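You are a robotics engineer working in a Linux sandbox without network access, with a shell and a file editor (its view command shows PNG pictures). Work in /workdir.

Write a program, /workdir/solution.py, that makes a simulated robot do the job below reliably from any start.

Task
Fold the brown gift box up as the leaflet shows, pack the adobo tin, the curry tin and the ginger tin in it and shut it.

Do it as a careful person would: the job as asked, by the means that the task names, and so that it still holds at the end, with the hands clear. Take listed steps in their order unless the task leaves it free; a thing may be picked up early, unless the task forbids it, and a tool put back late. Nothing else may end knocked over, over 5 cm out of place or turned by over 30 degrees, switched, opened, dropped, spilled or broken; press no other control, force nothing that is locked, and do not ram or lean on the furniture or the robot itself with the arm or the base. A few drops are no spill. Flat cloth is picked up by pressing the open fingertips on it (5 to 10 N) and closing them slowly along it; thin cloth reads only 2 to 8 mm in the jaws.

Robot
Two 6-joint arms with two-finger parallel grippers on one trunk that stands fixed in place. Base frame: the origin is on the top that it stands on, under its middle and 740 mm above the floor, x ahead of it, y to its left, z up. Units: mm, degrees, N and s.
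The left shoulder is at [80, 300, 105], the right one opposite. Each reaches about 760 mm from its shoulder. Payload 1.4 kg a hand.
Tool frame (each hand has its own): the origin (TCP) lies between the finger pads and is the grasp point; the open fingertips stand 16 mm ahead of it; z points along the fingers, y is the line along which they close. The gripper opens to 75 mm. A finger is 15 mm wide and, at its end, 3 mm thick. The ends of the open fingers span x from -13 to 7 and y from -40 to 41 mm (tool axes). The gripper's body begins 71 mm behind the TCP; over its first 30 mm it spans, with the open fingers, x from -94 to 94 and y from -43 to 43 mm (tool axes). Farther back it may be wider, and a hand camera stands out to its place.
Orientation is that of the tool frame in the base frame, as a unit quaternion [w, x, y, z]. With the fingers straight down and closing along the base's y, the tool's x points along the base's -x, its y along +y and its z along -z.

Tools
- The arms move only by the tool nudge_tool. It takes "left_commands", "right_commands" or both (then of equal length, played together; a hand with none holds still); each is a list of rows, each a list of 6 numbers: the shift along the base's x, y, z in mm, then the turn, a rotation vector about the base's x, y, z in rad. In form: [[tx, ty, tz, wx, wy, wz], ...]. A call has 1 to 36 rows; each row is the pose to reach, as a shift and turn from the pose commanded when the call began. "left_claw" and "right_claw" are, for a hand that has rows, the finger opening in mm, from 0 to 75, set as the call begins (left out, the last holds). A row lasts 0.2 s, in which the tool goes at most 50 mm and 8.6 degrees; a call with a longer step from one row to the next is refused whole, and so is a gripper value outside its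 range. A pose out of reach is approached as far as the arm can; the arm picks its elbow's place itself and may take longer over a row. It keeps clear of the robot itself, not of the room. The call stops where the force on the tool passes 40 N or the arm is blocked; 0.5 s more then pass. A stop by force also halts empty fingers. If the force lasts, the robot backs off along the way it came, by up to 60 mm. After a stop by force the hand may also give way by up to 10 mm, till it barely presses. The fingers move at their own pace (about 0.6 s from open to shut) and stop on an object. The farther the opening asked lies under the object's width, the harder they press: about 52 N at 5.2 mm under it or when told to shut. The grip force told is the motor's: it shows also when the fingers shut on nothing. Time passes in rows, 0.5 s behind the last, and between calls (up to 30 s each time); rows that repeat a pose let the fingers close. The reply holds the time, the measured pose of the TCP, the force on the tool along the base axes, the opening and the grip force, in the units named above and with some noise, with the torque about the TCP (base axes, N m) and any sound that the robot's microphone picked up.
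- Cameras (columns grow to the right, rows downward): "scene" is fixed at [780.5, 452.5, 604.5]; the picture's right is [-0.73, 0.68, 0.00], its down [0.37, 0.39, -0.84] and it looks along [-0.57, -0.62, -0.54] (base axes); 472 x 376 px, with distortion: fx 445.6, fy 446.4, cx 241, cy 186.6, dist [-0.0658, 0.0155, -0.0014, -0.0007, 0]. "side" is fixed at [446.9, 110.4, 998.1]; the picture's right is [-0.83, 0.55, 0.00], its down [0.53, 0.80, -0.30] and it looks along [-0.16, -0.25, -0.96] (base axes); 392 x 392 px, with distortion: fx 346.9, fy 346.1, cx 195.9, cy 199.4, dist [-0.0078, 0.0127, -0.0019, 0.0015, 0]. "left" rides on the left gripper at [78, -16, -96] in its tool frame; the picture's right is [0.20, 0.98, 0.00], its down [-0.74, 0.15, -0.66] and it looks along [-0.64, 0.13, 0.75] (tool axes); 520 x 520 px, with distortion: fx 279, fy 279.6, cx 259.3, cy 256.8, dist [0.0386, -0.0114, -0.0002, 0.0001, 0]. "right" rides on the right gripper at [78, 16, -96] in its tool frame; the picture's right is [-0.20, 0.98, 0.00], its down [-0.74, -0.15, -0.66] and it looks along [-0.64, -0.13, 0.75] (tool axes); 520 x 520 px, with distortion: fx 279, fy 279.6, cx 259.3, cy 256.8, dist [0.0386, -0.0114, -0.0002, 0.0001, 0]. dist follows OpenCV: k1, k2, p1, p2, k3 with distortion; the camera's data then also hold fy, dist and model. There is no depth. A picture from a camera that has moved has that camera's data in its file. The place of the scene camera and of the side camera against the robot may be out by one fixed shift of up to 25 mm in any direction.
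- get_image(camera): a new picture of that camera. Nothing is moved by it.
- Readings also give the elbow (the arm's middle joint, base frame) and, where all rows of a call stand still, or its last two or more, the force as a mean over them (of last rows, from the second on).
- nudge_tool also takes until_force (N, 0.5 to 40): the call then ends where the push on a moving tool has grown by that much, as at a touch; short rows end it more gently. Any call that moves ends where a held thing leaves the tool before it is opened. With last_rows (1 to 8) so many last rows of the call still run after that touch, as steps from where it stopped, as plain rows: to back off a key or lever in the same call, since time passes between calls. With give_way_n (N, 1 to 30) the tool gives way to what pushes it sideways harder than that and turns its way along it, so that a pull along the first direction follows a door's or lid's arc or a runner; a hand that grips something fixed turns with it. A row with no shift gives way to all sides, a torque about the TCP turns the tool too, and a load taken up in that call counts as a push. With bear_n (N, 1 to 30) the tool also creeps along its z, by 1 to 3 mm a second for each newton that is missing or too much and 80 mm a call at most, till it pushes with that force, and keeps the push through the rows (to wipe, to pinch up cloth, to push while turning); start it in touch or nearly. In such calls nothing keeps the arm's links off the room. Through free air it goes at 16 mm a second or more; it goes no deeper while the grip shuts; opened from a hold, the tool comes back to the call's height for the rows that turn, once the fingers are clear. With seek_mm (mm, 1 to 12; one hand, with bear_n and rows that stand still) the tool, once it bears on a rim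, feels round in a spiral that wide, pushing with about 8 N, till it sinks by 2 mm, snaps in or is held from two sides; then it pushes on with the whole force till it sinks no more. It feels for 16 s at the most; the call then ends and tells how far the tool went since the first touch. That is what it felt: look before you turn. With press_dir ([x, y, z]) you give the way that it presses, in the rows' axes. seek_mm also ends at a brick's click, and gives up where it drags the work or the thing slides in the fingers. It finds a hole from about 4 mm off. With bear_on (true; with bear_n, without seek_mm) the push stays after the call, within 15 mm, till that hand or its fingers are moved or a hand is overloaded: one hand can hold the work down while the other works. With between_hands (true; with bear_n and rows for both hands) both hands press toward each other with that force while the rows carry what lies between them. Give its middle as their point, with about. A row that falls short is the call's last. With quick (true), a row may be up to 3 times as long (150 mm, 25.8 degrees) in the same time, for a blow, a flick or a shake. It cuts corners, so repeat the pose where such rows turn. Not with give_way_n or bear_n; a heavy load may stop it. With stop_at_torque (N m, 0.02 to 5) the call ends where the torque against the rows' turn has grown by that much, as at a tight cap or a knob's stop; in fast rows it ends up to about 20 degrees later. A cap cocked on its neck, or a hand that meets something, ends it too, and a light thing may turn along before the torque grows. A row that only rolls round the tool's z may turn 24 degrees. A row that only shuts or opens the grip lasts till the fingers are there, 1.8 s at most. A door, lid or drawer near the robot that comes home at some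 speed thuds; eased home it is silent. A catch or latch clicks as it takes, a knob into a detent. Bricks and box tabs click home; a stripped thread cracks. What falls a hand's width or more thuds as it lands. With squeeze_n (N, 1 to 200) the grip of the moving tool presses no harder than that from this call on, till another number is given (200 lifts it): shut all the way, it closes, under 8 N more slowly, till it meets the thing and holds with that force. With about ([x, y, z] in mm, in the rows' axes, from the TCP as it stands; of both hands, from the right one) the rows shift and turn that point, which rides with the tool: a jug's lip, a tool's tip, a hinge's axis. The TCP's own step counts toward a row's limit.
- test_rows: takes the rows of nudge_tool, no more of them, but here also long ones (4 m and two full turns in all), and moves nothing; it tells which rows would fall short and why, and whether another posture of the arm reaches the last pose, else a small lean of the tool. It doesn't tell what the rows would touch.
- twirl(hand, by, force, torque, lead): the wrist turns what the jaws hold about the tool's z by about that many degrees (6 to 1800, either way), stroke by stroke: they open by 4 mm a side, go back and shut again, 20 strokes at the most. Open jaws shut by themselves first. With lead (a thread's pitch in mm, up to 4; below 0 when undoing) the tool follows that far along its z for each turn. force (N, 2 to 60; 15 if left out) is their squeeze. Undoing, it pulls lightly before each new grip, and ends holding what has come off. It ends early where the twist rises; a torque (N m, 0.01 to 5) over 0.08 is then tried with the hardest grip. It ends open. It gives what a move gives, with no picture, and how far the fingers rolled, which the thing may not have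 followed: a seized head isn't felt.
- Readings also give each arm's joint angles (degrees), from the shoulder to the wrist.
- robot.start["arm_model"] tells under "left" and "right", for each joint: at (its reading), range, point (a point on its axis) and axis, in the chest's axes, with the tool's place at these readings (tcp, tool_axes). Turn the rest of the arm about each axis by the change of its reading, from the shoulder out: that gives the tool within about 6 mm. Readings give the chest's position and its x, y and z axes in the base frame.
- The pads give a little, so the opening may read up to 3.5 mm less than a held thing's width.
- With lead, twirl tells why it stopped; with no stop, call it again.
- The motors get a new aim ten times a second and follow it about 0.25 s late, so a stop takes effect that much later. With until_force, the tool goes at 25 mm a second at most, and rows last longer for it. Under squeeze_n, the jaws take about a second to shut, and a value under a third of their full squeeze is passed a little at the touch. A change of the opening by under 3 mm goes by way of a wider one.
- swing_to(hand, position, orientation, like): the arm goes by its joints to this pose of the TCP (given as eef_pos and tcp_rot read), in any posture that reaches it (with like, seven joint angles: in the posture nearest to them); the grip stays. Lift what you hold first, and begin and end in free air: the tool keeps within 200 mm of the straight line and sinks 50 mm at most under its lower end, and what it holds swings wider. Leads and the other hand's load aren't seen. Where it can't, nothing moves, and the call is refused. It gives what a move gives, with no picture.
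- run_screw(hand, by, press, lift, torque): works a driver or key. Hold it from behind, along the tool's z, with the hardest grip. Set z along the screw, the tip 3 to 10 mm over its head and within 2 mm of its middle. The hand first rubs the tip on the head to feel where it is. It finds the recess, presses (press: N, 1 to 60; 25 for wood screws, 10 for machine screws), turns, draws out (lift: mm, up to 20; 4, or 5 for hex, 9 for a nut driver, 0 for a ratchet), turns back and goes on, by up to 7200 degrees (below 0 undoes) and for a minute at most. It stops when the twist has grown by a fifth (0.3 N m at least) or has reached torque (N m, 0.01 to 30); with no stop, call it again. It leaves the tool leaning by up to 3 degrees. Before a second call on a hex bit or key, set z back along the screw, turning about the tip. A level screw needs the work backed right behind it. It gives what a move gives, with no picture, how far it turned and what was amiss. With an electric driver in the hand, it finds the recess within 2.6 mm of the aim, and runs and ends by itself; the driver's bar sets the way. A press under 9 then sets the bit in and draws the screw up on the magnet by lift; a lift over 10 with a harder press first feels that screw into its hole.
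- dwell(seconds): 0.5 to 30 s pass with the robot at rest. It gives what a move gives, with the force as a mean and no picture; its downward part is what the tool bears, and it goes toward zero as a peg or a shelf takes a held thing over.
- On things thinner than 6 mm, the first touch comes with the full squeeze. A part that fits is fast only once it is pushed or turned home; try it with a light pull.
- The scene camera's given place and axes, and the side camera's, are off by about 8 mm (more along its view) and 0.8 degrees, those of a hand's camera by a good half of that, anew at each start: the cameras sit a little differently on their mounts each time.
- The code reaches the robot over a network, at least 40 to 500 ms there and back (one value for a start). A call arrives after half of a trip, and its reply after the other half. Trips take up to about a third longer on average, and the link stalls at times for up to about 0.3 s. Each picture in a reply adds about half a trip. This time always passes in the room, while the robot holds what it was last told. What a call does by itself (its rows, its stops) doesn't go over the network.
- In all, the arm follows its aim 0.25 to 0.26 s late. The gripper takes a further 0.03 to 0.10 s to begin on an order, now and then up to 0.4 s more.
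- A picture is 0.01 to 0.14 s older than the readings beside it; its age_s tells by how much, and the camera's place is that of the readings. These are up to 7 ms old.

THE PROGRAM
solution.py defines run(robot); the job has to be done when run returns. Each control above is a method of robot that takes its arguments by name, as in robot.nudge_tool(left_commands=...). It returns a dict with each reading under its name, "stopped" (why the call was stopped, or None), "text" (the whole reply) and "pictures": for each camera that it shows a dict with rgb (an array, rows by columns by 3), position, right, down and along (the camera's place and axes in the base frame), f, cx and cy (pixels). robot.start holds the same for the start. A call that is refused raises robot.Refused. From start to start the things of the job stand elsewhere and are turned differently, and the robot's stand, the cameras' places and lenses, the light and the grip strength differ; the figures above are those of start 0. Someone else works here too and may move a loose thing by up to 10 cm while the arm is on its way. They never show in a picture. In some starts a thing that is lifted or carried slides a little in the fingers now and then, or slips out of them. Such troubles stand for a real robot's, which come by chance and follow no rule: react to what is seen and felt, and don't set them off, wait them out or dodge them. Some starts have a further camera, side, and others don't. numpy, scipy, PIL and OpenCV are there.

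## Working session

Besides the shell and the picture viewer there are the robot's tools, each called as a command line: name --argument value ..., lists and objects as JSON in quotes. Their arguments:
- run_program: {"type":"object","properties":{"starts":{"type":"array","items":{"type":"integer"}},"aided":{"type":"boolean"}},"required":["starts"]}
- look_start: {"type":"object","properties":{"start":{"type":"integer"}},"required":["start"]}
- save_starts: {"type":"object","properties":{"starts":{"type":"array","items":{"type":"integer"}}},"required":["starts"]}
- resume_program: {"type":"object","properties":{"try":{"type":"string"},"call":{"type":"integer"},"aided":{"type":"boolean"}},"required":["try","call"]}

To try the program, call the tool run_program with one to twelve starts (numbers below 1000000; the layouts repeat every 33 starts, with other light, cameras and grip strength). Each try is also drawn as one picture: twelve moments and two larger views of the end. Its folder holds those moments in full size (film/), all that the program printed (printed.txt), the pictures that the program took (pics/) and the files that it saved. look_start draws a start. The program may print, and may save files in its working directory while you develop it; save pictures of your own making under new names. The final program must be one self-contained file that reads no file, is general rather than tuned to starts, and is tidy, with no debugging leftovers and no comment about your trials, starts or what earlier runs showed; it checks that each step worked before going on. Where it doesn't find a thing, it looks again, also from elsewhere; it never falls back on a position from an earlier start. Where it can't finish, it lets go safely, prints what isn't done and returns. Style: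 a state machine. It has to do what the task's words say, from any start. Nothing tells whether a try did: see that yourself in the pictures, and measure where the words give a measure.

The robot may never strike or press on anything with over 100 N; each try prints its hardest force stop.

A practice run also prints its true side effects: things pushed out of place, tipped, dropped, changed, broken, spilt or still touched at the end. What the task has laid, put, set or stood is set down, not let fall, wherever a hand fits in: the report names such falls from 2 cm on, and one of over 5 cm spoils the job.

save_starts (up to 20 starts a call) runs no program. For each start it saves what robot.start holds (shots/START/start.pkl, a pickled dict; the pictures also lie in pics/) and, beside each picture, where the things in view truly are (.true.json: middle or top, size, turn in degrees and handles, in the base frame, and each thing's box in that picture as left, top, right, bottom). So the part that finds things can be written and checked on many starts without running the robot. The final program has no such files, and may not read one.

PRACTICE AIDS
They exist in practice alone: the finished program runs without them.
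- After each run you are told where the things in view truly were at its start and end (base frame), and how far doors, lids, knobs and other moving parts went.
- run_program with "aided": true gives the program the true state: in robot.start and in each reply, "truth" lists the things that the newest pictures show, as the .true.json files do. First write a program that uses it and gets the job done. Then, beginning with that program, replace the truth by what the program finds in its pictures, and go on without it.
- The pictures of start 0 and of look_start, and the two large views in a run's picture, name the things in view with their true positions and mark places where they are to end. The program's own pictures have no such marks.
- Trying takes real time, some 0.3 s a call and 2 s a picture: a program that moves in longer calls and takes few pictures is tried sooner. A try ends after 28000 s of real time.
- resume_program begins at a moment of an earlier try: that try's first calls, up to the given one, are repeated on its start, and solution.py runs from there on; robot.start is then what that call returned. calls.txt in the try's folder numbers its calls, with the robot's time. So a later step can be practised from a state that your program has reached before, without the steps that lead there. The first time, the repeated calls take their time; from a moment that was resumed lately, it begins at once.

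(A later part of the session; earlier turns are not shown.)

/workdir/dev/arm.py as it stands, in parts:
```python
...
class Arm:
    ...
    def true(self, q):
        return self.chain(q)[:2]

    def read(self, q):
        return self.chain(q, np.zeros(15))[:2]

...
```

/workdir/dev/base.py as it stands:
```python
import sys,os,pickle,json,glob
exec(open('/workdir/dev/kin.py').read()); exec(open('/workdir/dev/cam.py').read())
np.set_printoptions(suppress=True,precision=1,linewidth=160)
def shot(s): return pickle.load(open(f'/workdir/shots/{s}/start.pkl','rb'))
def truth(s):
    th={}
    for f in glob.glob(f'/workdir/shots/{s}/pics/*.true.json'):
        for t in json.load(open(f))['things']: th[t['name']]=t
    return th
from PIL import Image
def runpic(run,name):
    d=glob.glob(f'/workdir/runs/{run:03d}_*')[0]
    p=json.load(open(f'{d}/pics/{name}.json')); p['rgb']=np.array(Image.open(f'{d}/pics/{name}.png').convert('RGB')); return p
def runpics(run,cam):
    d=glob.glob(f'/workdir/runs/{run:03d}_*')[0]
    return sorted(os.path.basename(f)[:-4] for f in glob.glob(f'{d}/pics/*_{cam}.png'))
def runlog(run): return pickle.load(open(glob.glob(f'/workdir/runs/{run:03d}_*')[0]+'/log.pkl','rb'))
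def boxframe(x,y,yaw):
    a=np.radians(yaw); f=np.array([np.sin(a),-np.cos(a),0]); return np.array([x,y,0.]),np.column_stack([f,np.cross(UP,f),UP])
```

View /workdir/tmp/a.png

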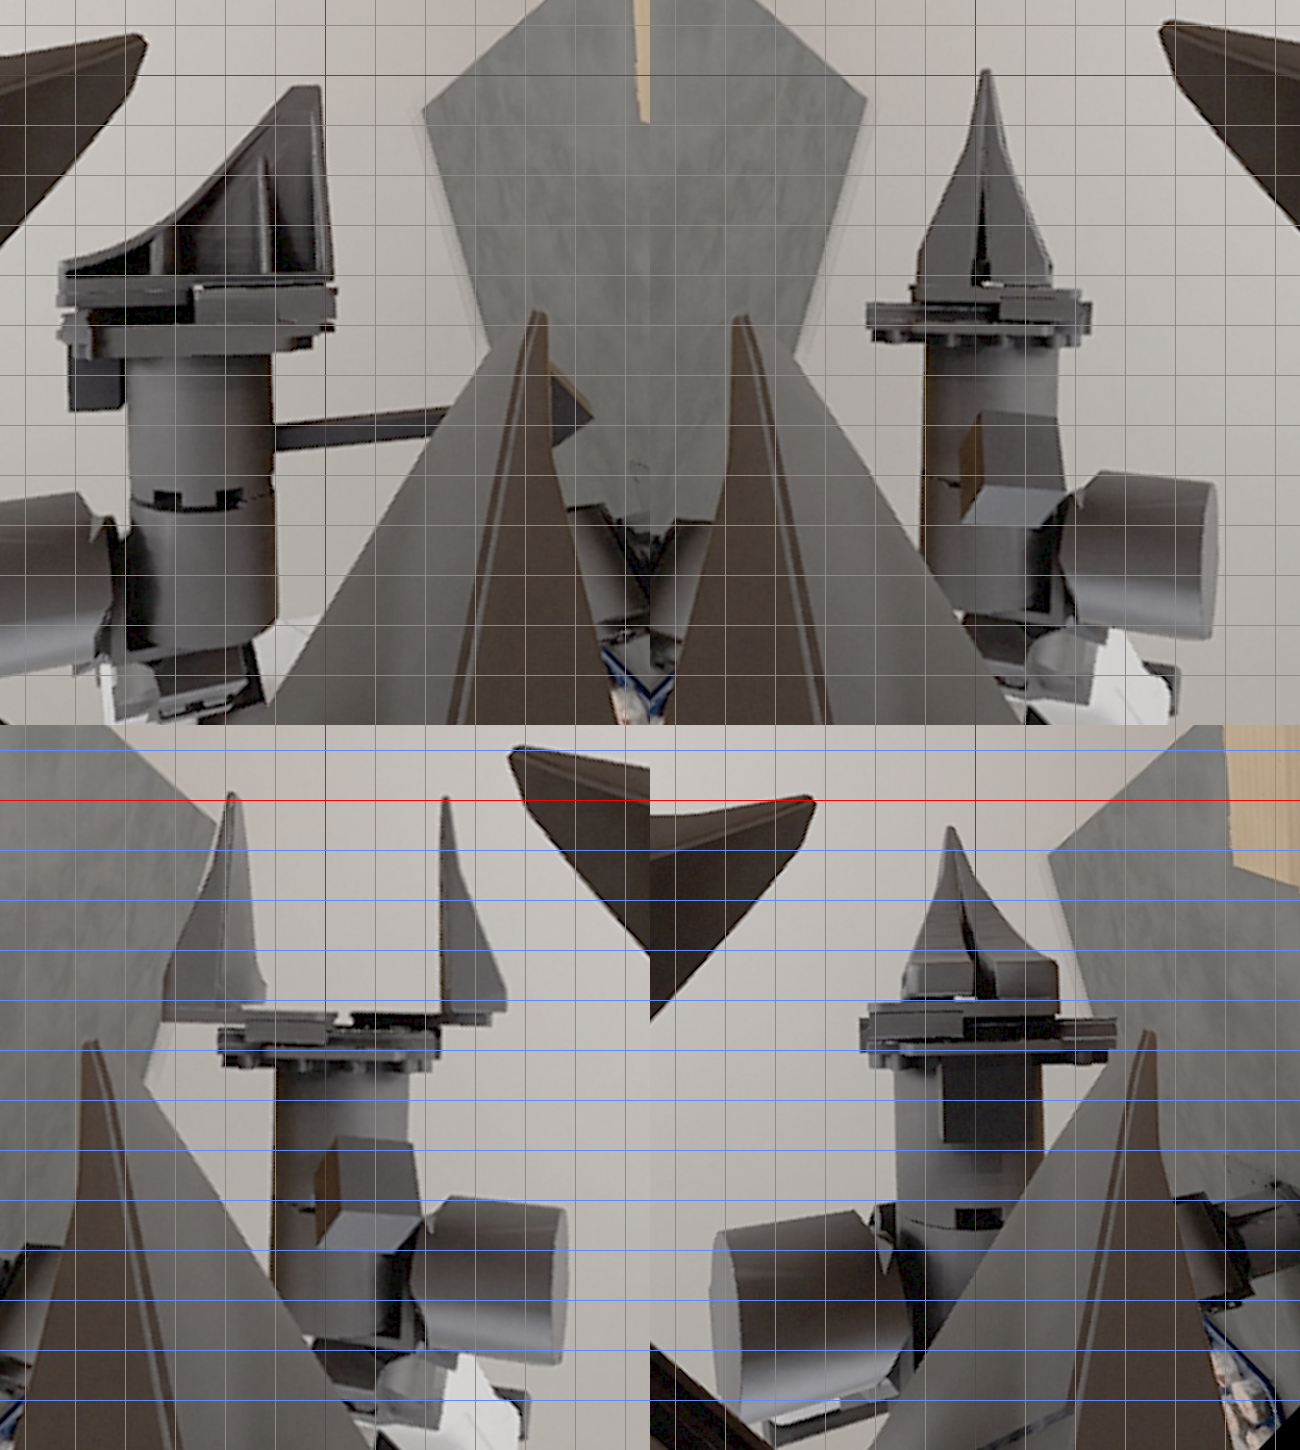

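```bash
cd /workdir
python3 - <<'E'
import ast
src=open('/workdir/dev/p2.py').read()
t=ast.parse(src); last={}
for n in t.body:
    if isinstance(n,ast.FunctionDef): last[n.name]=ast.get_source_segment(src,n)
    else: last[id(n)]=ast.get_source_segment(src,n)
for k in ('pinch','wing','shut','tuck'): last.pop(k,None)
open('/workdir/dev/p3.py','w').write("\n\n\n".join(last.values())+"\n")
E
wc dev/p3.py; cat dev/p3.py
```

```text
  310  3567 19034 dev/p3.py
cosd = lambda a: math.cos(math.radians(a))


sind = lambda a: math.sin(math.radians(a))


def at(p, R, F=(0, 0, 0), tip=TIP, M=(0, 0, 0)):
    F = np.array(F, float)
    return p - R @ tip, R, np.r_[F, np.cross(R @ (np.array(tip) - TIP), F) / 1000 + M]


def S(x, tag, h, cams=("side",)): x.pic(*cams); x.show(tag, h)


def drag(x, h, loc, to, yaw, N=5, mu=0.7):
    c, B = x.box(); f, u = B[:, 0], B[:, 1]
    R = tool_axes(-UP, -u); p = x.P(*loc, 4)
    turn = rot(UP, yaw - x.truth["brown gift box"]["yaw"]); p2 = np.r_[to, 0] + turn @ (p - c); d = unit(p2 - p)
    x.fly(h, at(p + UP * 40, R)[:2], claw=75); x.go(h, at(p + UP * 8, R)); x.go(h, at(p, R, -UP * N), mm=6); S(x, "pressed", h)
    x.go(h, at(p + 10 * d, R, (d * mu - UP) * N), at(p2, turn @ R, (d * mu - UP) * N), mm=15); S(x, "dragged", h)
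    x.go(h, at(p2, turn @ R), at(p2 + UP * 40, turn @ R)); S(x, "up", h)


def span(x, h, U, t0, t1, a=6, sq=8, N=12, side=-1, pics=(), gap=66, release=True):
    c, B = x.box(); f, u = B[:, 0], B[:, 1]
    def T(t, z, n, gap=75):
        R = tool_axes(-UP * cosd(t) + f * sind(t), side * u)
        s = -np.sign(R[:, 1] @ f)
        return at(c + B @ [64 - a, U, z], R, -UP * n, (0, s * (gap / 2), 16))
    x.fly(h, T(5, 65, 0)[:2], claw=75); x.go(h, T(0, 14, 0)); x.go(h, T(t0, 5, 0), T(t0, 4, N), mm=5)
    S(x, "press", h, ("side",) + pics)
    x.go(h, T(t0, 4, N, gap), claw=0, squeeze_n=sq, hold=1)
    x.go(h, T((t0 + t1) / 2, 4, N, gap), deg=7, hold=1); S(x, "half", h, ("side",) + pics)
    x.go(h, T(t1, 4, N, gap), deg=7); S(x, "tilted", h, ("side",) + pics)
    if release:
        x.go(h, T(t1, 4, N, 75), claw=75)
        x.go(h, T(t1, 4, 0), T(10, 70, 0), deg=7); S(x, "off", h)


def frame(cx, cy, yaw):
    f = np.array([sind(yaw), -cosd(yaw), 0]); return np.array([cx, cy, 0.]), np.column_stack([f, np.cross(UP, f), UP])


def wallpose(c, B, U, sk, side, th=0, w=90, lift=0, F=(0, 0, 0), where=None, r=34):
    d = B @ [cosd(w), 0, sind(w)]
    p = c + B @ [-64 + 128 * cosd(th), U, 2 + 128 * sind(th) + lift] + r * d
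    F = B @ np.array(F, float)
    M = np.zeros(3) if where is None else np.cross(c + B @ where - p, F) / 1000
    return at(p, tool_axes(-d * cosd(sk) + B[:, 1] * sind(sk), side * B[:, 1]), F, M=M)


def regrip(x, h, U, sk, side, r=34, fly=False):
    c, B = x.box(); a = x.truth["front wall"]["now"]; out = B[:, 0] * max(0, 64 * cosd(a) - 25)
    p, R, _ = wallpose(c, B, U, sk, side, r=r); low = UP * 64 * (sind(a) - 1)
    if fly: x.fly(h, (p + out - R[:, 2] * 55, R), claw=75)
    else: x.go(h, (p + out - R[:, 2] * 55, R), claw=75)
    x.go(h, (p + out + low, R), mm=12)
    x.go(h, wallpose(c, B, U, sk, side, r=r, F=(0, 0, -3)), claw=0, squeeze_n=200, mm=6, hold=4)


def stand(x, h, c, B, U, sk, side, wait=30):
    def T(th, w, Mf, back=False):
        Mb = 5 * min(th, max(27, .47 * th)) if not back else 5 * max(0, th - 82)
        s = 55; N = max(Mb / s, 1 if back else 3)
        if th == 0: return wallpose(c, B, U, sk, side, th, w, F=(0, 0, -4), where=(64 - Mf / 4, U, 0))
        k = np.clip((128 * cosd(th) + s - Mf / N) / max(1, 128 * sind(th)), -0.5, 0.6)
        s = Mf / N + k * 128 * sind(th) - 128 * cosd(th)
        return wallpose(c, B, U, sk, side, th, w, F=(-k * N, 0, -N), where=(-64 - s, U, 0))
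    for part in (((0, 120, 270), (0, 145, 340)), ((15, 160, 340), (30, 172, 330), (45, 175, 270)), ((60, 175, 200), (75, 175, 120)), ((90, 170, 20), (110, 160, -120)), ((130, 152, -135), (145, 150, -140))):
        x.go(h, *[T(*p) for p in part], mm=15); S(x, str(part[-1]), h, ("side", "scene"))
    x.dwell(wait); S(x, "held", h)
    x.go(h, *[T(th, w, 0, True) for th, w in ((130, 150), (110, 150), (90, 140), (60, 125), (30, 105), (10, 95))], wallpose(c, B, U, sk, side), mm=15); S(x, "down", h, ("side", "scene"))


def earpose(c, B, sg, e, sk, w=0, r=38, a=30, lift=0, F=(0, 0, 0), M=(0, 0, 0), shift=0):
    f, u = B[:, 0], B[:, 1]; W = rot(u, -w); o = sg * u
    d = W @ (o * cosd(e) + UP * sind(e)); al = W @ f
    p = c + 64 * f + 2 * UP + al * a + o * (100 + shift) + d * r + UP * lift
    R = tool_axes(-d * cosd(sk) + al * sind(sk), -al)
    return at(p, R, B @ np.array(F, float), (0, 0, 0), B @ np.array(M, float))


def lean_pose(p, direction, degrees, xdir): 
    return tool_axes(-UP * cosd(degrees) + unit(direction) * sind(degrees), xdir)


def lidpose(c, B, sg, phi, lam=0, U=85, d=62, dip=0, sk=0, F=(0, 0, 0), M=(0, 0, 0), dn=0, tip=TIP):
    f, u = B[:, 0], B[:, 1]; way = lambda a: -f * cosd(a) + UP * sind(a)
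    d2, n = way(phi + lam), way(phi + lam + 90)
    p = c - 64 * f + 2 * UP + 65 * way(phi) + d * d2 + sg * U * u + dn * n
    z = (-sg * u * cosd(sk) - d2 * sind(sk)) * cosd(dip) - n * sind(dip)
    return at(p, tool_axes(z, -d2), B @ np.array(F, float), tip, B @ np.array(M, float))


def seat(x, h, down=8):
    p, R = x.aim(h); x.go(h, (p - UP * 8, R, -UP * 16))
    p = np.r_[p[:2], x.pose(h)[0][2] + 2]; x.go(h, (p, R, -UP * down), hold=1)


def poke(c, B, sg, fu, z, a, b=0, chi=90, F=(0, 0, 0), tip=TIP):
    f, o = B[:, 0], sg * B[:, 1]; tan = lambda v: math.tan(math.radians(v))
    zt = unit(-UP - o * tan(a) - f * tan(b)); y = np.cross(-UP, f * cosd(chi) + o * sind(chi))
    return at(c + f * fu[0] + o * fu[1] + UP * z, tool_axes(zt, np.cross(y, zt)), f * F[0] + o * F[1] + UP * F[2], tip)


def earpt(end, e, r=42, off=6):
    return (end * (64 - r * sind(e) + off * cosd(e)), 100 + r * cosd(e) + off * sind(e))


def ears(x, h, sg, gap=66, a=38, bb=0):
    c, B = x.box(); K = lambda *a, **k: poke(c, B, sg, *a, **k)
    x.fly(h, K((-110, 195), 70, 57, bb, 0)[:2], claw=0)
    x.go(h, K((-112, 170), 40, 57, bb, 0), K((-105, 138), 35, 57, bb, 0))
    x.go(h, *[K(np.add(earpt(-1, e, r, 4), (-6, 0)), 35, 57, max(b, bb), -b / 1.6, F=(cosd(e), -1.3 * sind(e), 0)) for e, r, b in ((0, 38, 0), (30, 42, 5), (60, 44, 15), (85, 44, 26), (115, 42, 38))], mm=12, hold=12); S(x, "back ear", h, ("side", h))
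    x.go(h, K((-10, 160), 50, 50, 10, 0)); x.fly(h, K((30, 150), 95, a, 0)[:2])
    x.go(h, K((95, 142), 90, a, 0), K((95, 138), 28, a, 0), *[K(earpt(1, e, 42, 4), 28, a, 0, F=(-cosd(e), -sind(e), 0)) for e in (0, 30, 60, 100)], mm=15, hold=10); S(x, "front ear", h, ("side", h))
    x.go(h, K((10, 155), 28, a)); x.go(h, K((-4, 155), 25, 38), claw=gap); S(x, "pre ram", h, ("side", h))
    x.go(h, K((-4, 125), 25, 38), K((-4, 100), 25, 38, F=(0, -3.5, 0)), K((-4, 75), 25, 38, F=(0, -3, 0)), mm=12); S(x, "ram", h, ("side", h))
    x.go(h, K((-6, 55), 25, 35, F=(0, -1.5, 0)), claw=75, mm=8, hold=4); S(x, "spread", h, ("side", "scene", h))
    x.dwell(25)
    x.go(h, K((0, 100), 25, 38), K((0, 160), 35, 38), claw=30); S(x, "out", h, ("side", "scene"))


def holdwall(x, g, U, sk, side, to, down=12):
    c, B = x.box(); p, R, _ = wallpose(c, B, U, sk, side)
    x.fly(g, (p - R[:, 2] * 80 + B[:, 0] * 15, R), claw=75)
    regrip(x, g, U, sk, side); x.go(g, wallpose(*frame(*to), U, sk, side), mm=15); x.expect(*to)
    seat(x, g, down); S(x, "hold", g, ("side", "scene"))


def tilted(c, B, sg, pose, deg):
    T = rot(B[:, 0], sg * deg); o = c - sg * 103 * B[:, 1]
    return o + T @ (pose[0] - o), T @ pose[1]


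def chain_in(x, h, g, sg, down=12, b=15):
    c, B = x.box(); K = lambda *a, **k: poke(c, B, sg, *a, chi=0, **k); held = x.aim(g)
    x.fly(h, K((0, 265), 50, 45, b)[:2], claw=0)
    x.go(g, tilted(c, B, sg, held, 9)); S(x, "tilt", g, ("side", "scene"))
    x.go(h, K((0, 265), 12, 48, b), K((0, 215), 12, 50, b), mm=15); S(x, "under", h, ("side", "scene", h))
    x.both(*[[K((0, 205), 45, 50, b)], [held, (*held, -UP * down)]][::1 if h == "left" else -1], mm=10); S(x, "up", h)
    x.go(h, *[K((0, u), z, a, 20, F=F) for u, z, a, F in ((175, 75, 48, (0, -.7, .7)), (145, 85, 42, (0, -1.2, .5)), (115, 95, 35, (0, -1.7, 0)))], mm=12); S(x, "raised", h, ("side", "scene", h))


def roll(x, h, sg, f0=0, b=28, r=45, a0=6):
    c, B = x.box(); K = lambda *a, **k: poke(c, B, sg, *a, chi=0, **k)
    s = -np.sign(K((0, 0), 0, 0)[1][:, 1] @ B[:, 1]) * sg
    def A(psi, a, g, F=2.5, r=r): return K((f0, 100 - r * sind(psi)), 67 + r * cosd(psi), a, b, F=(0, -F * cosd(psi), -F * sind(psi)), tip=(0, s * g / 2, 16))
    x.go(h, A(-8, 35, 60, 1.5), claw=60, mm=10)
    x.go(h, A(30, 28, 60), A(60, 18, 60), A(90, a0 + 4, 60, 2.5), mm=10); S(x, "90", h, ("side", h))
    x.go(h, A(120, a0, 50, 2.5), mm=10, claw=50, hold=0)
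    x.go(h, K((f0, 90), 30, a0, b, F=(0, 0, -1)), mm=10, claw=34); S(x, "145", h, ("side", h))
    x.go(h, K((f0, 99), 26, 0, b), mm=10, claw=0, squeeze_n=200, hold=6); S(x, "shut", h, ("side", h))
    x.go(h, K((f0, 100), 34, 0, b), claw=20); x.go(h, K((f0, 100), 34, 0, b), claw=0, squeeze_n=6, hold=8)
    x.go(h, K((f0, 100), 26, 0, b, F=(0, 0, -13)), mm=4, hold=3); S(x, "drag", h)
    x.relax(h); x.claw(h, 30, squeeze_n=200)


def tap(x, h, sg):
    c, B = x.box(); K = lambda *a, **k: poke(c, B, sg, *a, chi=0, **k)
    x.fly(h, K((-110, 170), 50, 60, 0)[:2], claw=0)
    x.go(h, K((-110, 90), 48, 60, 0), K((-75, 90), 48, 60, 0), K((-68, 90), 48, 60, 0, F=(3, 0, 0)), mm=12); S(x, "tap", h)
    x.go(h, K((-95, 90), 48, 60, 0), K((-100, 170), 50, 60, 0), mm=12); S(x, "tapped", h)


def sidegrip(c, B, sg, f=17, b=25, z=25, F=(0, 0, 0)): return poke(c, B, sg, (f, 100), z, 0, b, 0, F=F)


def click(x, h, sg, b=20):
    c, B = x.box(); K = lambda *a, **k: poke(c, B, sg, *a, chi=0, **k)
    x.go(h, K((15, 100), 90, 15, b + 5)); x.go(h, K((5, 82), 80, 45, b), claw=0)
    x.go(h, K((0, 82), 55, 45, b), K((0, 82), 50, 45, b, F=(0, 0, -13)), mm=6, hold=3); S(x, "click", h)
    x.go(h, K((0, 82), 55, 45, b), K((10, 120), 120, 40, b))


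def lidgrip(x, g, sg, sk=20, d=70):
    c, B = x.box(); L = lambda **k: lidpose(c, B, sg, 86, d=d, sk=sk, **k)
    p, R, _ = L(U=82); x.fly(g, (p - R[:, 2] * 110, R), claw=60); x.go(g, (p, R)); x.go(g, (p, R), claw=0, squeeze_n=200, hold=4); S(x, "lidgrip", g)


def flap(x, h, sg, a=35, b=60, u=30):
    c, B = x.box(); o = np.array([-64 - 65 * cosd(86), 67]) + [2, 125]
    def K(phi, r, F, tip=TIP):
        q = o + r * np.array([sind(phi), cosd(phi)]) + 3 * np.array([-cosd(phi), sind(phi)])
        return poke(c, B, sg, (q[0], u), q[1], a, b, 0, F=(F[0], 0, F[1]), tip=tip)
    E = lambda phi, F, s=18, dz=0: K(phi, 57 + dz, F, (9, 0, 16 - s))
    N = lambda phi, F: K(phi, 42, (F * cosd(phi), -F * sind(phi)))
    x.fly(h, E(-8, (0, 0), 25, 45)[:2], claw=0); x.go(h, E(-8, (0, 0), 25, 8), E(-4, (0, -2), 25), E(15, (0.5, -5), 22), mm=8); S(x, "edge", h, ("side", "scene", h))
    x.go(h, E(35, (0, -5), 20), E(55, (0, -4), 18), mm=8); S(x, "flap55", h, ("side", "scene", h))
    x.go(h, N(70, 3), N(90, 3), mm=8); S(x, "flap90", h, ("side", "scene", h))
    x.go(h, N(115, 3.5), N(140, 4), N(160, 4.5), N(178, 6), mm=10); S(x, "flap180", h, ("side", "scene", h))
    x.dwell(25); x.go(h, N(150, 2), N(120, 1), N(95, 0), K(75, 75, (0, 0))); S(x, "flap off", h)


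def tin(x, h, name, fu, sg, t):
    c, B = x.box(); tip = (0, 0, 8); P = np.array(x.truth[name]["centre"]); P[2] += 2
    put = lambda z, a=t, F=(0, 0, 0), df=0, du=0: poke(c, B, sg, (fu[0] + df, fu[1] + du + max(0, z - 30) * (40 - fu[1]) / 160), z, a, 0, 90, F=F, tip=tip)
    R0 = put(0)[1]; best = []
    for a in range(0, 360, 15):
        R = rot(UP, a) @ R0; room = min(x.arm[h].solve(P + UP * dz - R @ tip, R)[1] for dz in (0, 60))
        room = min([room] + [(np.hypot(*(P - R[:, 2] * d - o)[:2]) - 130) / 2 for d in (90, 190) for o in (FOOT[h], 0)]); best.append((room, a))
    R = rot(UP, max(best)[1]) @ R0
    x.fly(h, at(P + UP * 70, R, tip=tip)[:2], claw=75); x.go(h, at(P, R, tip=tip), mm=15); x.go(h, at(P, R, tip=tip), claw=0, squeeze_n=30, hold=6)
    x.go(h, at(P + UP * 70, R, tip=tip)); gate = put(105, t + 15, df=45 - fu[0], du=170 - fu[1])
    x.fly(h, gate[:2]); x.go(h, put(100, t + 12, df=15 - fu[0]), put(55, t + 3), put(25), put(14, F=(0, 0, -2)), mm=12); S(x, name, h); x.relax(h); x.claw(h, 60); x.go(h, put(55, t + 3), put(100, t + 12, df=15 - fu[0]), gate)
    x.pic("side"); c, B = x.box(); print(B.T @ (np.array(x.truth[name]["centre"]) - c), x.truth[name]["tilt"])


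def sidehold(x, g, sg, to=None, down=12, f=38, b=42, z=42):
    c, B = x.box(); p, R, _ = sidegrip(c, B, sg, f, b, z)
    x.fly(g, (p - R[:, 2] * 70 + sg * B[:, 1] * 60 + B[:, 0] * 30, R), claw=45); x.go(g, (p - R[:, 2] * 70, R), (p, R)); x.go(g, (p, R), claw=0, squeeze_n=200, hold=4)
    if to: x.go(g, sidegrip(*frame(*to), sg, f, b, z + 2), mm=15); x.expect(*to)
    seat(x, g, down); S(x, "hold", g)


def leave(x, g, d=70):
    x.relax(g); x.claw(g, 35); p, R = x.aim(g); x.go(g, (p - R[:, 2] * d, R))


def park(x, h): x.fly(h, (np.array([300, 450 if h == "left" else -450, 130]), tool_axes(-UP, [-.8, -.5 if h == "left" else .5, 0])))


def flappose(c, B, sg, phi, flip, sk=0, lean=-5, r=40, U=70, F=(0, 0, 0), M=(0, 0, 0), roll=0):
    f, u = B[:, 0], B[:, 1]; way = lambda a: f * sind(a) + UP * cosd(a)
    d = way(phi + lean); p = c - 69.7 * f + 67 * UP + 125.3 * way(lean) + r * d + sg * U * u
    d = way(phi + lean + roll)
    return at(p, tool_axes(-sg * u * cosd(sk) - d * sind(sk), flip * d), B @ np.array(F, float), TIP, B @ np.array(M, float))


def gflap(x, h, sg, p1=108, back=58, sk=8):
    c, B = x.box(); P = lambda *a, **k: flappose(c, B, sg, *a, flip=-1, sk=sk, r=36, **{"U": 64, **k})
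    def T(phi, M): return P(phi, lean=-4, F=(-M / 150, 0, -M / 35), M=(0, M / 1000, 0))
    x.fly(h, P(0, U=150)[:2], claw=50); x.go(h, P(0)); x.go(h, P(0), claw=0, squeeze_n=200, hold=4); S(x, "flap grip", h)
    x.go(h, *[T(p, 4.4 * min(p, max(27, .33 * p))) for p in np.arange(p1, 0, -15)[::-1]]); S(x, "flap bent", h, ("side", "scene", h))
    x.go(h, *[T(p, 3 * max(0, p - back)) for p in np.linspace(p1, back, 5)[1:]]); x.go(h, P(back), claw=50); x.go(h, P(back, U=150)); S(x, "flap off", h)


def lidway(B, a): return B[:, 0] * sind(a) + UP * cosd(a)


def wingpose(c, B, sg, e, lam, el, flip=1, s=80, d=30, back=0, F=(0, 0, 0), M=(0, 0, 0), hinge=-69.):
    o = sg * B[:, 1]; al, n = lidway(B, lam), lidway(B, lam + 90); w = o * cosd(e) + n * sind(e)
    z = -w * cosd(el) - al * sind(el); xx = flip * (w * sind(el) - al * cosd(el))
    return at(c + hinge * B[:, 0] + 67 * UP + 92 * o + al * s + w * d - z * back, tool_axes(z, xx), B @ np.array(F, float), TIP, M)


def tuckpose(c, B, sg, phi, lam, flip, sk=25, r=28, U=62, back=0, F=(0, 0, 0), M=(0, 0, 0), hinge=-66.):
    o = sg * B[:, 1]; d = lidway(B, lam + phi); z = -o * cosd(sk) + d * sind(sk)
    return at(c + hinge * B[:, 0] + 67 * UP + 125.3 * lidway(B, lam) + r * d + U * o - z * back, tool_axes(z, flip * d), B @ np.array(F, float), TIP, M)


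def wings(x, elL=42, elR=52, lam=40, to=None, e1=98):
    c, B = x.box(); EL = {"left": elL, "right": elR}; SG = {"left": -1, "right": 1}; y0 = x.truth["brown gift box"]["yaw"] % 360
    st = lambda t: frame(*(np.array([c[0], c[1], y0]) * (1 - t) + np.array(to) * t))
    def W(h, e, l, t=0, **k): return wingpose(*st(t), SG[h], e, l, EL[h], **{"d": 39, "s": 68, **k})
    def two(f, ts, **k): return x.both([f("left", t) for t in ts], [f("right", t) for t in ts], mm=40, deg=8, **k)
    def pre(h, d, s, off):
        R = W(h, 28, -5)[1]; p, R0, _ = W(h, 0, -5, d=d, s=s); return at(p + R0 @ TIP + B[:, 0] * off, R)
    for h in HANDS: x.fly(h, pre(h, 90, 80, 14)[:2], claw=70)
    two(lambda h, t: pre(h, 90 - 54 * t, 80 - 12 * t, 14 - 4 * t), np.linspace(0, 1, 5)[1:]); S(x, "at wings", "left", ("side", "scene", "left", "right"))
    two(lambda h, t: W(h, 25, -5), [0, 0, 0, 0], claws={"left": 0, "right": 0}, squeeze_n=200); S(x, "gripped", "left", ("side", "scene"))
    two(lambda h, t: W(h, 25 + (e1 - 25) * t, -5, t * .7), np.linspace(0, 1, 16)[1:]); S(x, "folded", "left", ("side", "scene", "left", "right"))
    two(lambda h, t: W(h, e1, -5 + (lam + 5) * t, .7 + .3 * t, hinge=-69 + 3 * min(1, t * 2), F=(0, 0, -2.5)), np.linspace(0, 1, 13)[1:]); x.expect(*to); S(x, "lid down", "left", ("side", "scene", "left", "right"))


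def lidangle(x): return x.truth["lid"]["now"] + x.truth["back wall"]["now"] - 90


def press(x, h, sg):
    c, B = x.box(); K = lambda *a, **k: poke(c, B, sg, *a, **k)
    x.by(h, UP * 80); x.fly(h, K((30, 20), 150, 40, 15)[:2], claw=0); x.go(h, K((35, 10), 110, 35, 15), K((40, 10), 69, 35, 15, F=(0, 0, -4)), K((40, 10), 66, 35, 15, F=(0, 0, -12)), mm=8); S(x, "pressed", h, ("side", "scene", h))
    x.go(h, K((40, 10), 72, 35, 15), K((40, 30), 150, 40, 15)); S(x, "shut", h, ("side", "scene", h))


def lidtip(c, B, sg, lam, a=40, b=10, chi=90, s=90, U=45, off=0, F=0):
    p = -66 * np.array([1, 0]) + s * np.array([sind(lam), cosd(lam)]) + (2.5 + off) * np.array([-cosd(lam), sind(lam)])
    return poke(c, B, sg, (p[0], U), 67 + p[1], a, b, chi, F=(0, 0, -F))


def unwing(x, h, sg, out=45):
    c, B = x.box(); x.relax(h); x.claw(h, 16); p, R = x.aim(h)
    x.go(h, (p - R[:, 2] * 35, R), (p - R[:, 2] * 35 + sg * B[:, 1] * out + UP * 10, R))


def presslid(x, g, sg, wait=0):
    c, B = x.box(); L = lambda l, s=108, **k: lidtip(c, B, sg, l, 40, 22, s=s, U=35, **k)
    x.go(g, L(80, F=2), L(90, F=3), L(91, F=8), mm=8); S(x, "pressed", g, ("side", "scene"))
    if wait: x.dwell(wait)
    x.go(g, L(88, off=0), L(70, off=15), L(66, off=30)); S(x, "lid free", g, ("side", "scene"))


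def roofpose(c, B, lam, phi, r=38, t=None, U=0, a=0, flip=1, lift=0, F=(0, 0, 0), gap=None):
    t = 90 + lam + phi / 2 if t is None else t; g = 2 * r * cosd(phi / 2) + 3 if gap is None else gap
    z = lidway(B, t) * cosd(a) - B[:, 1] * sind(a); R = tool_axes(z, flip * B[:, 1]); s = np.sign(R[:, 1] @ lidway(B, t - 90))
    p = c - 66 * B[:, 0] + 67 * UP + 125.3 * lidway(B, lam) + r * lidway(B, lam + phi) + 2 * lidway(B, lam + phi - 90) + U * B[:, 1] - z * lift
    return at(p, R, B @ np.array(F, float), (0, s * g / 2, 16))


def roof(x, h, g, U=20, a=22):
    x.go(g, (*x.aim(g), -UP * 5)); unwing(x, h, 1); S(x, "N off", h); c, B = x.box()
    Q = lambda l, p, **k: roofpose(c, B, l, p, **{"t": max(182, 90 + l + p / 2), "U": U, "a": a, **k})
    x.go(h, poke(c, B, 1, (30, 140), 165, 15, 45, 20), Q(40, 58, gap=66, lift=25, U=120, a=30), claw=66); x.go(h, Q(40, 58, gap=66, lift=22)); x.go(h, Q(40, 62, gap=66, F=(0, 0, -1)), mm=8); S(x, "on roof", h, ("side", "scene", h))
    unwing(x, g, -1); S(x, "F off", g); c, B = x.box()
    x.go(h, Q(45, 70, gap=66, F=(0, 0, -2)), Q(50, 76, gap=66, F=(0, 0, -2)), mm=8); S(x, "50/76", h, ("side", "scene", h, g))
    for l, p in ((54, 88), (57, 100), (59, 112)):
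        x.go(h, Q(l, p, F=(0, 0, -1.5)), claw=2 * 38 * cosd(p / 2), mm=8, hold=1); S(x, f"{l}/{p}", h, ("side", "scene", h, g))
    x.go(h, *[Q(l, 112, F=(0, 0, -1.5), t=205) for l in (64, 69)], mm=6); S(x, "in", h, ("side", "scene", h, g))
    x.go(h, Q(69, 100, t=200, gap=56, r=32), claw=56, mm=6); S(x, "open", h, ("side", "scene", h, g))
    x.go(h, Q(69, 100, t=200, gap=56, r=32, lift=50)); S(x, "up", h, ("side", "scene", h, g)); c, B = x.box()
    x.go(h, lidtip(c, B, 1, 66, 40, 22, s=108, U=35, off=25), claw=0); x.go(h, lidtip(c, B, 1, 70, 40, 22, s=108, U=35)); presslid(x, h, 1)
```

```bash
cd /workdir; cat dev/e42.py; cat dev/dry.py; cat dev/rs.sh dev/mk.sh dev/pr.sh
```

```text
def main(x):
    x.pic("side"); N = "right"; F = "left"
    c, B = x.box(); x.fly(N, poke(c, B, 1, (-20, 200), 150, 35, 25, 45)[:2])
    x.fly(F, poke(c, B, -1, (-20, 200), 170, 65, 10, 90)[:2])
    gflap(x, F, -1)
    wings(x, to=(362, -150, 253))
    roof(x, N, F)
    x.dwell(20); S(x, "later", F, ("side", "scene", F))
"""IK dry run of solution.py (resume build): prints the least room of each move."""
import sys, pickle, glob
ns = {}; exec(open('/workdir/solution.py').read(), ns); np = ns['np']; X = ns['X']
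class R: pass
r = R(); r.start = {"left_eef_pos": 0, "arm_model": ns['RESUME'][1]}
for h in ('left', 'right'):
    q = np.zeros(7); q[[0, 1, 3, 4, 5, 6]] = ns['RESUME'][0][1][h]; r.start[h + '_joint angles'] = q; r.start[h + '_finger_gap'] = 0; r.start[h + '_wrist_force'] = [0, 0, 0]
x = X(r, *ns['RESUME']); low = [999]; bad = []
def send(cmds, claws=None, **kw):
    for h in cmds: x.now[h + '_joint angles'][[0, 1, 3, 4, 5, 6]] = x.goal[h]
    return {"stopped": None}
def ik(h, pose):
    q, room = x.arm[h].solve(np.array(pose[0], float), pose[1]); low[0] = min(low[0], room)
    if room < 3 and not bad: bad.append(f"{h} q={q.round()}")
    return q
def show(tag, h, *a): print(tag, round(float(low[0])), *bad, end=' | '); low[0] = 999; bad.clear()
def expect(cx, cy, yaw): x.truth["brown gift box"].update(centre=[cx, cy, 2], yaw=yaw)
x.send, x.ik, x.show, x.expect = send, ik, show, expect; x.pic = x.dwell = lambda *a: None
ns['main'](x); show('end', 0); print()
#!/bin/bash
# rs.sh RUN CALL files... : solution.py that resumes after that call
cd /workdir; r=$1; n=$2; shift 2; dev/mk.sh "$@"
python3 - $r $n <<'EOP'
import sys,glob,pickle
d=glob.glob(f'runs/{int(sys.argv[1]):03d}_*')[0]; L=pickle.load(open(d+'/log.pkl','rb')); n=int(sys.argv[2])
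e=[e for e in L['log'] if e['n']==n][0]; assert 'pic' not in e['kind'],e['kind']
open('solution.py','a').write(f"\nRESUME = ({e['state']!r}, {L['model']!r})\n"); print(d,n,e['kind'])
EOP
#!/bin/bash
cd /workdir; cat dev/kin.py dev/cam.py dev/arm.py dev/xlib.py "$@" > solution.py; python3 -c "import ast;ast.parse(open('solution.py').read())"
#!/bin/bash
cd /workdir; d=$(ls -d runs/* | tail -1); sed -E 's/ (lbe|lfe|liw|low|lwt|rbe|rfe|riw|row|rwt)=[-0-9]+//g' $d/printed.txt | cut -c1-200
```

```bash
cd /workdir; cat tmp/fit0.py; cat tmp/fit1.py; python3 - <<'E'
import json,glob
for t in json.load(open('shots/24/pics/'+sorted(__import__('os').listdir('shots/24/pics'))[-1].replace('.png','').replace('.true.json','').replace('.json','')+'.true.json'))['things']: print(t)
E
```

```text
exec(open('dev/base.py').read())
from scipy.ndimage import map_coordinates
from scipy.optimize import least_squares
half=[(117.5,0),(120.7,7.8),(128.5,11),(128.5,100),(126.5,100),(125,135),(110,160),(66,160),None,(60,176),(60,236),(45,236),(45,239),(19,239),(19,236),(-19,236),(-19,239),(-45,239),(-45,236),(-60,236),(-60,176),None,(-66,160),(-110,160),(-125,135),(-126.5,104),None,(-131,100),(-136,112),(-148,127),(-165,140),(-185,148),(-227,148),(-248,94),None,(-256,88),(-294,88),(-306,83),(-312,70),(-312,0)]
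def samples(step=4):
    P=[];N=[]
    polys=[half]+[[(s*32+a,96+b) for a,b in ((13,2),(13,-2),(-13,-2),(-13,2),(13,2))] for s in (1,-1)]
    for poly in polys:
      for a,b in zip(poly,poly[1:]):
        if a is None or b is None: continue
        a=np.array(a,float);b=np.array(b,float);L=np.linalg.norm(b-a);n=max(1,int(L/step))
        t=(b-a)/L; nrm=np.array([t[1],-t[0]])
        for i in range(n):
            p=a+(b-a)*(i+.5)/n
            for s in (1,-1): P.append([p[0],s*p[1],3]);N.append([nrm[0],s*nrm[1],0])
    return np.array(P),np.array(N)
def card(rgb):
    r,g,b=cv2.GaussianBlur(rgb.astype(np.float32),(0,0),0.7).transpose(2,0,1)+8
    a=np.log(r/g); c=np.log(g/b)
    return np.clip((c-0.1)/0.12,0,1)*np.clip((0.9*c+0.03-a)/0.06,0,1)*np.clip((r-50)/40,0,1)
def fit(pic,c,B,mask,P,N):
    v=View(pic); img=card(v.rgb); p0,R0=v.place.copy(),v.axes.copy()
    W=P@B.T+c; NW=N@B.T; x=np.zeros(6)
    def setx(x):
        v.place=p0+x[:3]; v.axes=Rotation.from_rotvec(x[3:]).as_matrix()@R0
    for rng in (45,35,25,18,12,8,5,4,3,3):
        setx(x); px=v.project(W); n=v.project(W+NW*.5)-px; t=v.project(W+np.cross(UP,NW)*.5)-px
        t/=np.linalg.norm(t,axis=1)[:,None]+1e-9; nn=np.c_[t[:,1],-t[:,0]]; nn*=np.sign((nn*n).sum(1))[:,None]
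        # far side edges show the top rim, near side edges the lower rim
        ok=((W-v.place)@v.axes[:,2]>40)&(px.min(1)>3)&(px.max(1)<516)
        s=np.arange(-rng-4,rng+4.1,.5); Q=px[:,None]+nn[:,None]*s[None,:,None]
        pr=map_coordinates(img,[Q[...,1],Q[...,0]],order=1,cval=np.nan); mk=map_coordinates(mask.astype(float),[Q[...,1],Q[...,0]],order=1,cval=1)>0
        pr[mk]=np.nan
        k=np.r_[np.ones(4),0,-np.ones(4)]/4
        g=np.nan_to_num(np.array([np.correlate(a,k,'same') for a in pr]),nan=0)*np.exp(-.5*(s/rng/1.2)**2)
        i=g.argmax(1); ok&=g.max(1)>.45; tgt=px+nn*s[i][:,None]
        def res(x):
            setx(x); return np.r_[((v.project(W[ok])-tgt[ok])*nn[ok]).sum(1),x[:3]/20*max(1,rng/4),x[3:]/.08*max(1,rng/4)]
        x=least_squares(res,x,loss='cauchy',f_scale=max(.7,rng/5),x_scale=[1,1,1,.004,.004,.004]).x
    r=res(x)[:-6]; setx(x)
    return v,x,(abs(r)<1.2).sum(),ok.sum()
if __name__=='__main__':
    c,B=boxframe(325,6,112); P,N=samples(); out={}
    for h in ('right','left'):
        names=runpics(6,h)[1:]; pics=[runpic(6,n) for n in names]
        mask=cv2.dilate((np.max([card(p['rgb']) for p in pics],0)<.3).astype(np.uint8),np.ones((7,7)))
        for n,p in zip(names,pics):
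            v,x,g,t=fit(p,c,B,mask,P,N); out[n]=(v.place,v.axes,g,t)
            R0=View(p).axes
            print(n,g,t,x[:3],np.degrees(x[3:]),'| cam',R0.T@x[:3],R0.T@np.degrees(x[3:]))
        out[h]=mask
    pickle.dump(out,open('tmp/fit0.pkl','wb'))
exec(open('tmp/fit0.py').read().split("if __name__")[0])
O=pickle.load(open('tmp/fit0.pkl','rb')); L=runlog(6); J=list(Chain.JOINTS)
c0,B=boxframe(325,6,112); PS,NS=samples()
np.set_printoptions(precision=2)
mass=[0,1.5,1.0,.5,.4,.7]
def gravity(c,q):
    p,R,P,A=c.forward(q); com=[P[0],(P[1]+P[2])/2,(P[2]+P[3])/2,(P[3]+P[4])/2,P[5],p+R@[-35,0,-100]]
    return np.array([sum(mass[k]*9.81*np.cross((com[k]-P[j])/1000,-UP)@A[j] for k in range(j,6)) for j in range(6)])
for h in ('right','left'):
    c=Chain(L['start']['arm_model'][h],np.array([0,0,105.]))
    es=[L['log'][i-1] for i,e in enumerate(L['log']) if e['kind']=='pic' and e['cam']==h]; names=runpics(6,h)[1:]
    D=[]
    for e,n in zip(es,names):
        r=e['reply']; q=np.array(r[h+'_joint angles'])[J]; pic=runpic(6,n); v=View(pic)
        p,R,P,A=c.forward(q); qc=c.inverse(*e['cmd'][h],q)[0]
        D.append(dict(n=n,q=q,pic=pic,cp=R.T@(v.place-p),cR=R.T@v.axes,obs=O[n],g=gravity(c,q),s=np.sign(qc-q)))
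    def pred(x,d,mode):
        q=d['q']+x[:6]
        if 'g' in mode: q=q+x[18:24]*d['g']
        if 's' in mode: q=q+x[24:30]*d['s']
        if 't' in mode: q=q+x[30:36]*np.tanh(d['g']/.1)
        if 'k' in mode: q=q+x[36:42]*(d['q']-[0,20,90,50,90,0])/100
        p,R,_,_=c.forward(q); cp=p+R@(d['cp']+x[6:9]); cR=R@Rotation.from_rotvec(np.radians(x[9:12])).as_matrix()@d['cR']
        Rb=Rotation.from_rotvec(np.radians(x[15:18])).as_matrix()
        return Rb@(cp-c.point[0])+c.point[0]+x[12:15],Rb@cR
    sig=np.r_[[3]*6,[4]*3,[.5]*3,[2]*3,[.5]*3,[1]*6,[.5]*6,[.5]*6,[2]*6]
    def err(x,d,mode):
        cp,cR=pred(x,d,mode); # error at a point 150 ahead of the camera
        return np.r_[d['obs'][0]+150*d['obs'][1][:,2]-cp-150*cR[:,2],np.degrees(rotvec(d['obs'][1]@cR.T))]
    for it,mode in enumerate(('g','','g','gs','gt','gk','gstk')):
        x=least_squares(lambda x:np.r_[np.concatenate([err(x,d,mode)/[1,1,1,.3,.3,.3] for d in D]),x/sig],np.zeros(42),loss='soft_l1',x_scale=sig,max_nfev=12).x
        if it==0:
            for d in D:
                cp,cR=pred(x,d,mode); pic=dict(d['pic'],position=cp,right=cR[:,0],down=cR[:,1],along=cR[:,2])
                v,_,g,t=fit(pic,c0,B,O[h],PS,NS); d['obs']=(v.place,v.axes,g,t); O[d['n']]=d['obs']
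            D=[d for d in D if d['obs'][2]>75]; continue
        E=np.array([err(x,d,mode) for d in D])
        print(h,repr(mode),len(D),'med abs*1.5',np.median(abs(E),0)*1.5,'max',abs(E).max(0))
        if mode in('','g','gstk'): print('   off',x[:6],'cam',x[6:12],'base',x[12:18],'\n   g',x[18:24],'s',x[24:30],'t',x[30:36],'k',x[36:])
pickle.dump(O,open('tmp/fit1.pkl','wb'))
{'name': 'brown gift box', 'centre': [325.0, 6.0, 2.0], 'size': [206.0, 128.0, 3.0], 'yaw': 112.0, 'tilt': 0, 'foot_top_z': [0.0, 3.0], 'box': [135, 192, 212, 266]}
{'name': 'adobo tin', 'centre': [277.0, 308.0, 17.0], 'size': [51.0, 51.0, 18.0], 'yaw': 20.0, 'tilt': 0, 'foot_top_z': [8.0, 26.0], 'box': [249, 171, 266, 187]}
{'name': 'brown gift box inside', 'top': [321.0, 4.0, 3.0], 'size': [162.0, 101.0], 'yaw': 112.0}
{'name': 'curry tin', 'centre': [234.0, 385.0, 17.0], 'size': [51.0, 51.0, 18.0], 'yaw': 29.0, 'tilt': 0, 'foot_top_z': [8.0, 26.0], 'box': [266, 150, 282, 167]}
{'name': 'ginger tin', 'centre': [192.0, 462.0, 17.0], 'size': [51.0, 51.0, 18.0], 'yaw': 38.0, 'tilt': 0, 'foot_top_z': [8.0, 26.0], 'box': [281, 131, 298, 148]}
{'name': 'brown gift box left inner wall', 'centre': [401.0, -187.0, 2.0], 'handles': [[410.0, -209.0, 2.0]], 'moves': 'turns', 'axis': [-0.93, -0.37, 0.0], 'pivot': [389.0, -157.0, 2.0], 'now': 0.0, 'shut_open': [90.0, 0.0], 'box': [103, 253, 144, 297]}
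{'name': 'brown gift box left wall top', 'centre': [388.0, -154.0, 2.0], 'moves': 'turns', 'axis': [-0.93, -0.37, 0.0], 'pivot': [387.0, -151.0, 2.0], 'now': 0.0, 'shut_open': [90.0, 0.0], 'box': [118, 252, 146, 283]}
{'name': 'brown gift box left outer wall', 'centre': [375.0, -121.0, 2.0], 'moves': 'turns', 'axis': [-0.93, -0.37, 0.0], 'pivot': [363.0, -90.0, 2.0], 'now': 0.0, 'shut_open': [90.0, 0.0], 'box': [118, 236, 163, 283]}
{'name': 'brown gift box left back ear', 'centre': [284.0, -149.0, 2.0], 'handles': [[296.0, -169.0, 2.0]], 'moves': 'turns', 'axis': [-0.93, -0.37, 0.0], 'pivot': [271.0, -123.0, 2.0], 'now': 0.0, 'shut_open': [90.0, 0.0], 'box': [112, 221, 135, 248]}
{'name': 'brown gift box left front ear', 'centre': [461.0, -79.0, 2.0], 'handles': [[466.0, -102.0, 2.0]], 'moves': 'turns', 'axis': [-0.93, -0.37, 0.0], 'pivot': [452.0, -51.0, 2.0], 'now': -0.0, 'shut_open': [90.0, 0.0], 'box': [150, 267, 178, 292]}
{'name': 'white tin board', 'centre': [234.0, 385.0, 4.0], 'size': [90.0, 270.0, 8.0], 'yaw': 29.0, 'tilt': 0, 'foot_top_z': [0.0, 8.0], 'box': [237, 123, 308, 199]}
{'name': 'brown gift box left lid wing', 'centre': [189.0, -173.0, 2.0], 'handles': [[185.0, -200.0, 2.0]], 'moves': 'turns', 'axis': [-0.93, -0.37, 0.0], 'pivot': [182.0, -150.0, 2.0], 'now': 0.0, 'shut_open': [90.0, 0.0], 'box': [90, 193, 123, 221]}
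{'name': 'brown gift box back wall', 'centre': [235.0, -30.0, 2.0], 'moves': 'turns', 'axis': [-0.37, 0.93, 0.0], 'pivot': [265.0, -18.0, 2.0], 'now': -0.0, 'shut_open': [90.0, 0.0], 'box': [122, 179, 184, 235]}
{'name': 'brown gift box front wall', 'centre': [414.0, 41.0, 2.0], 'moves': 'turns', 'axis': [0.37, -0.93, 0.0], 'pivot': [384.0, 29.0, 2.0], 'now': 0.0, 'shut_open': [90.0, 0.0], 'box': [164, 221, 226, 282]}
{'name': 'brown gift box lid', 'centre': [147.0, -65.0, 2.0], 'moves': 'turns', 'axis': [-0.37, 0.93, 0.0], 'pivot': [205.0, -42.0, 2.0], 'now': -0.0, 'shut_open': [90.0, 0.0], 'box': [99, 154, 168, 219]}
{'name': 'brown gift box tuck flap', 'centre': [62.0, -99.0, 2.0], 'handles': [[42.0, -106.0, 2.0]], 'moves': 'turns', 'axis': [-0.37, 0.93, 0.0], 'pivot': [89.0, -88.0, 2.0], 'now': -0.0, 'shut_open': [90.0, 0.0], 'box': [91, 147, 141, 190]}
```

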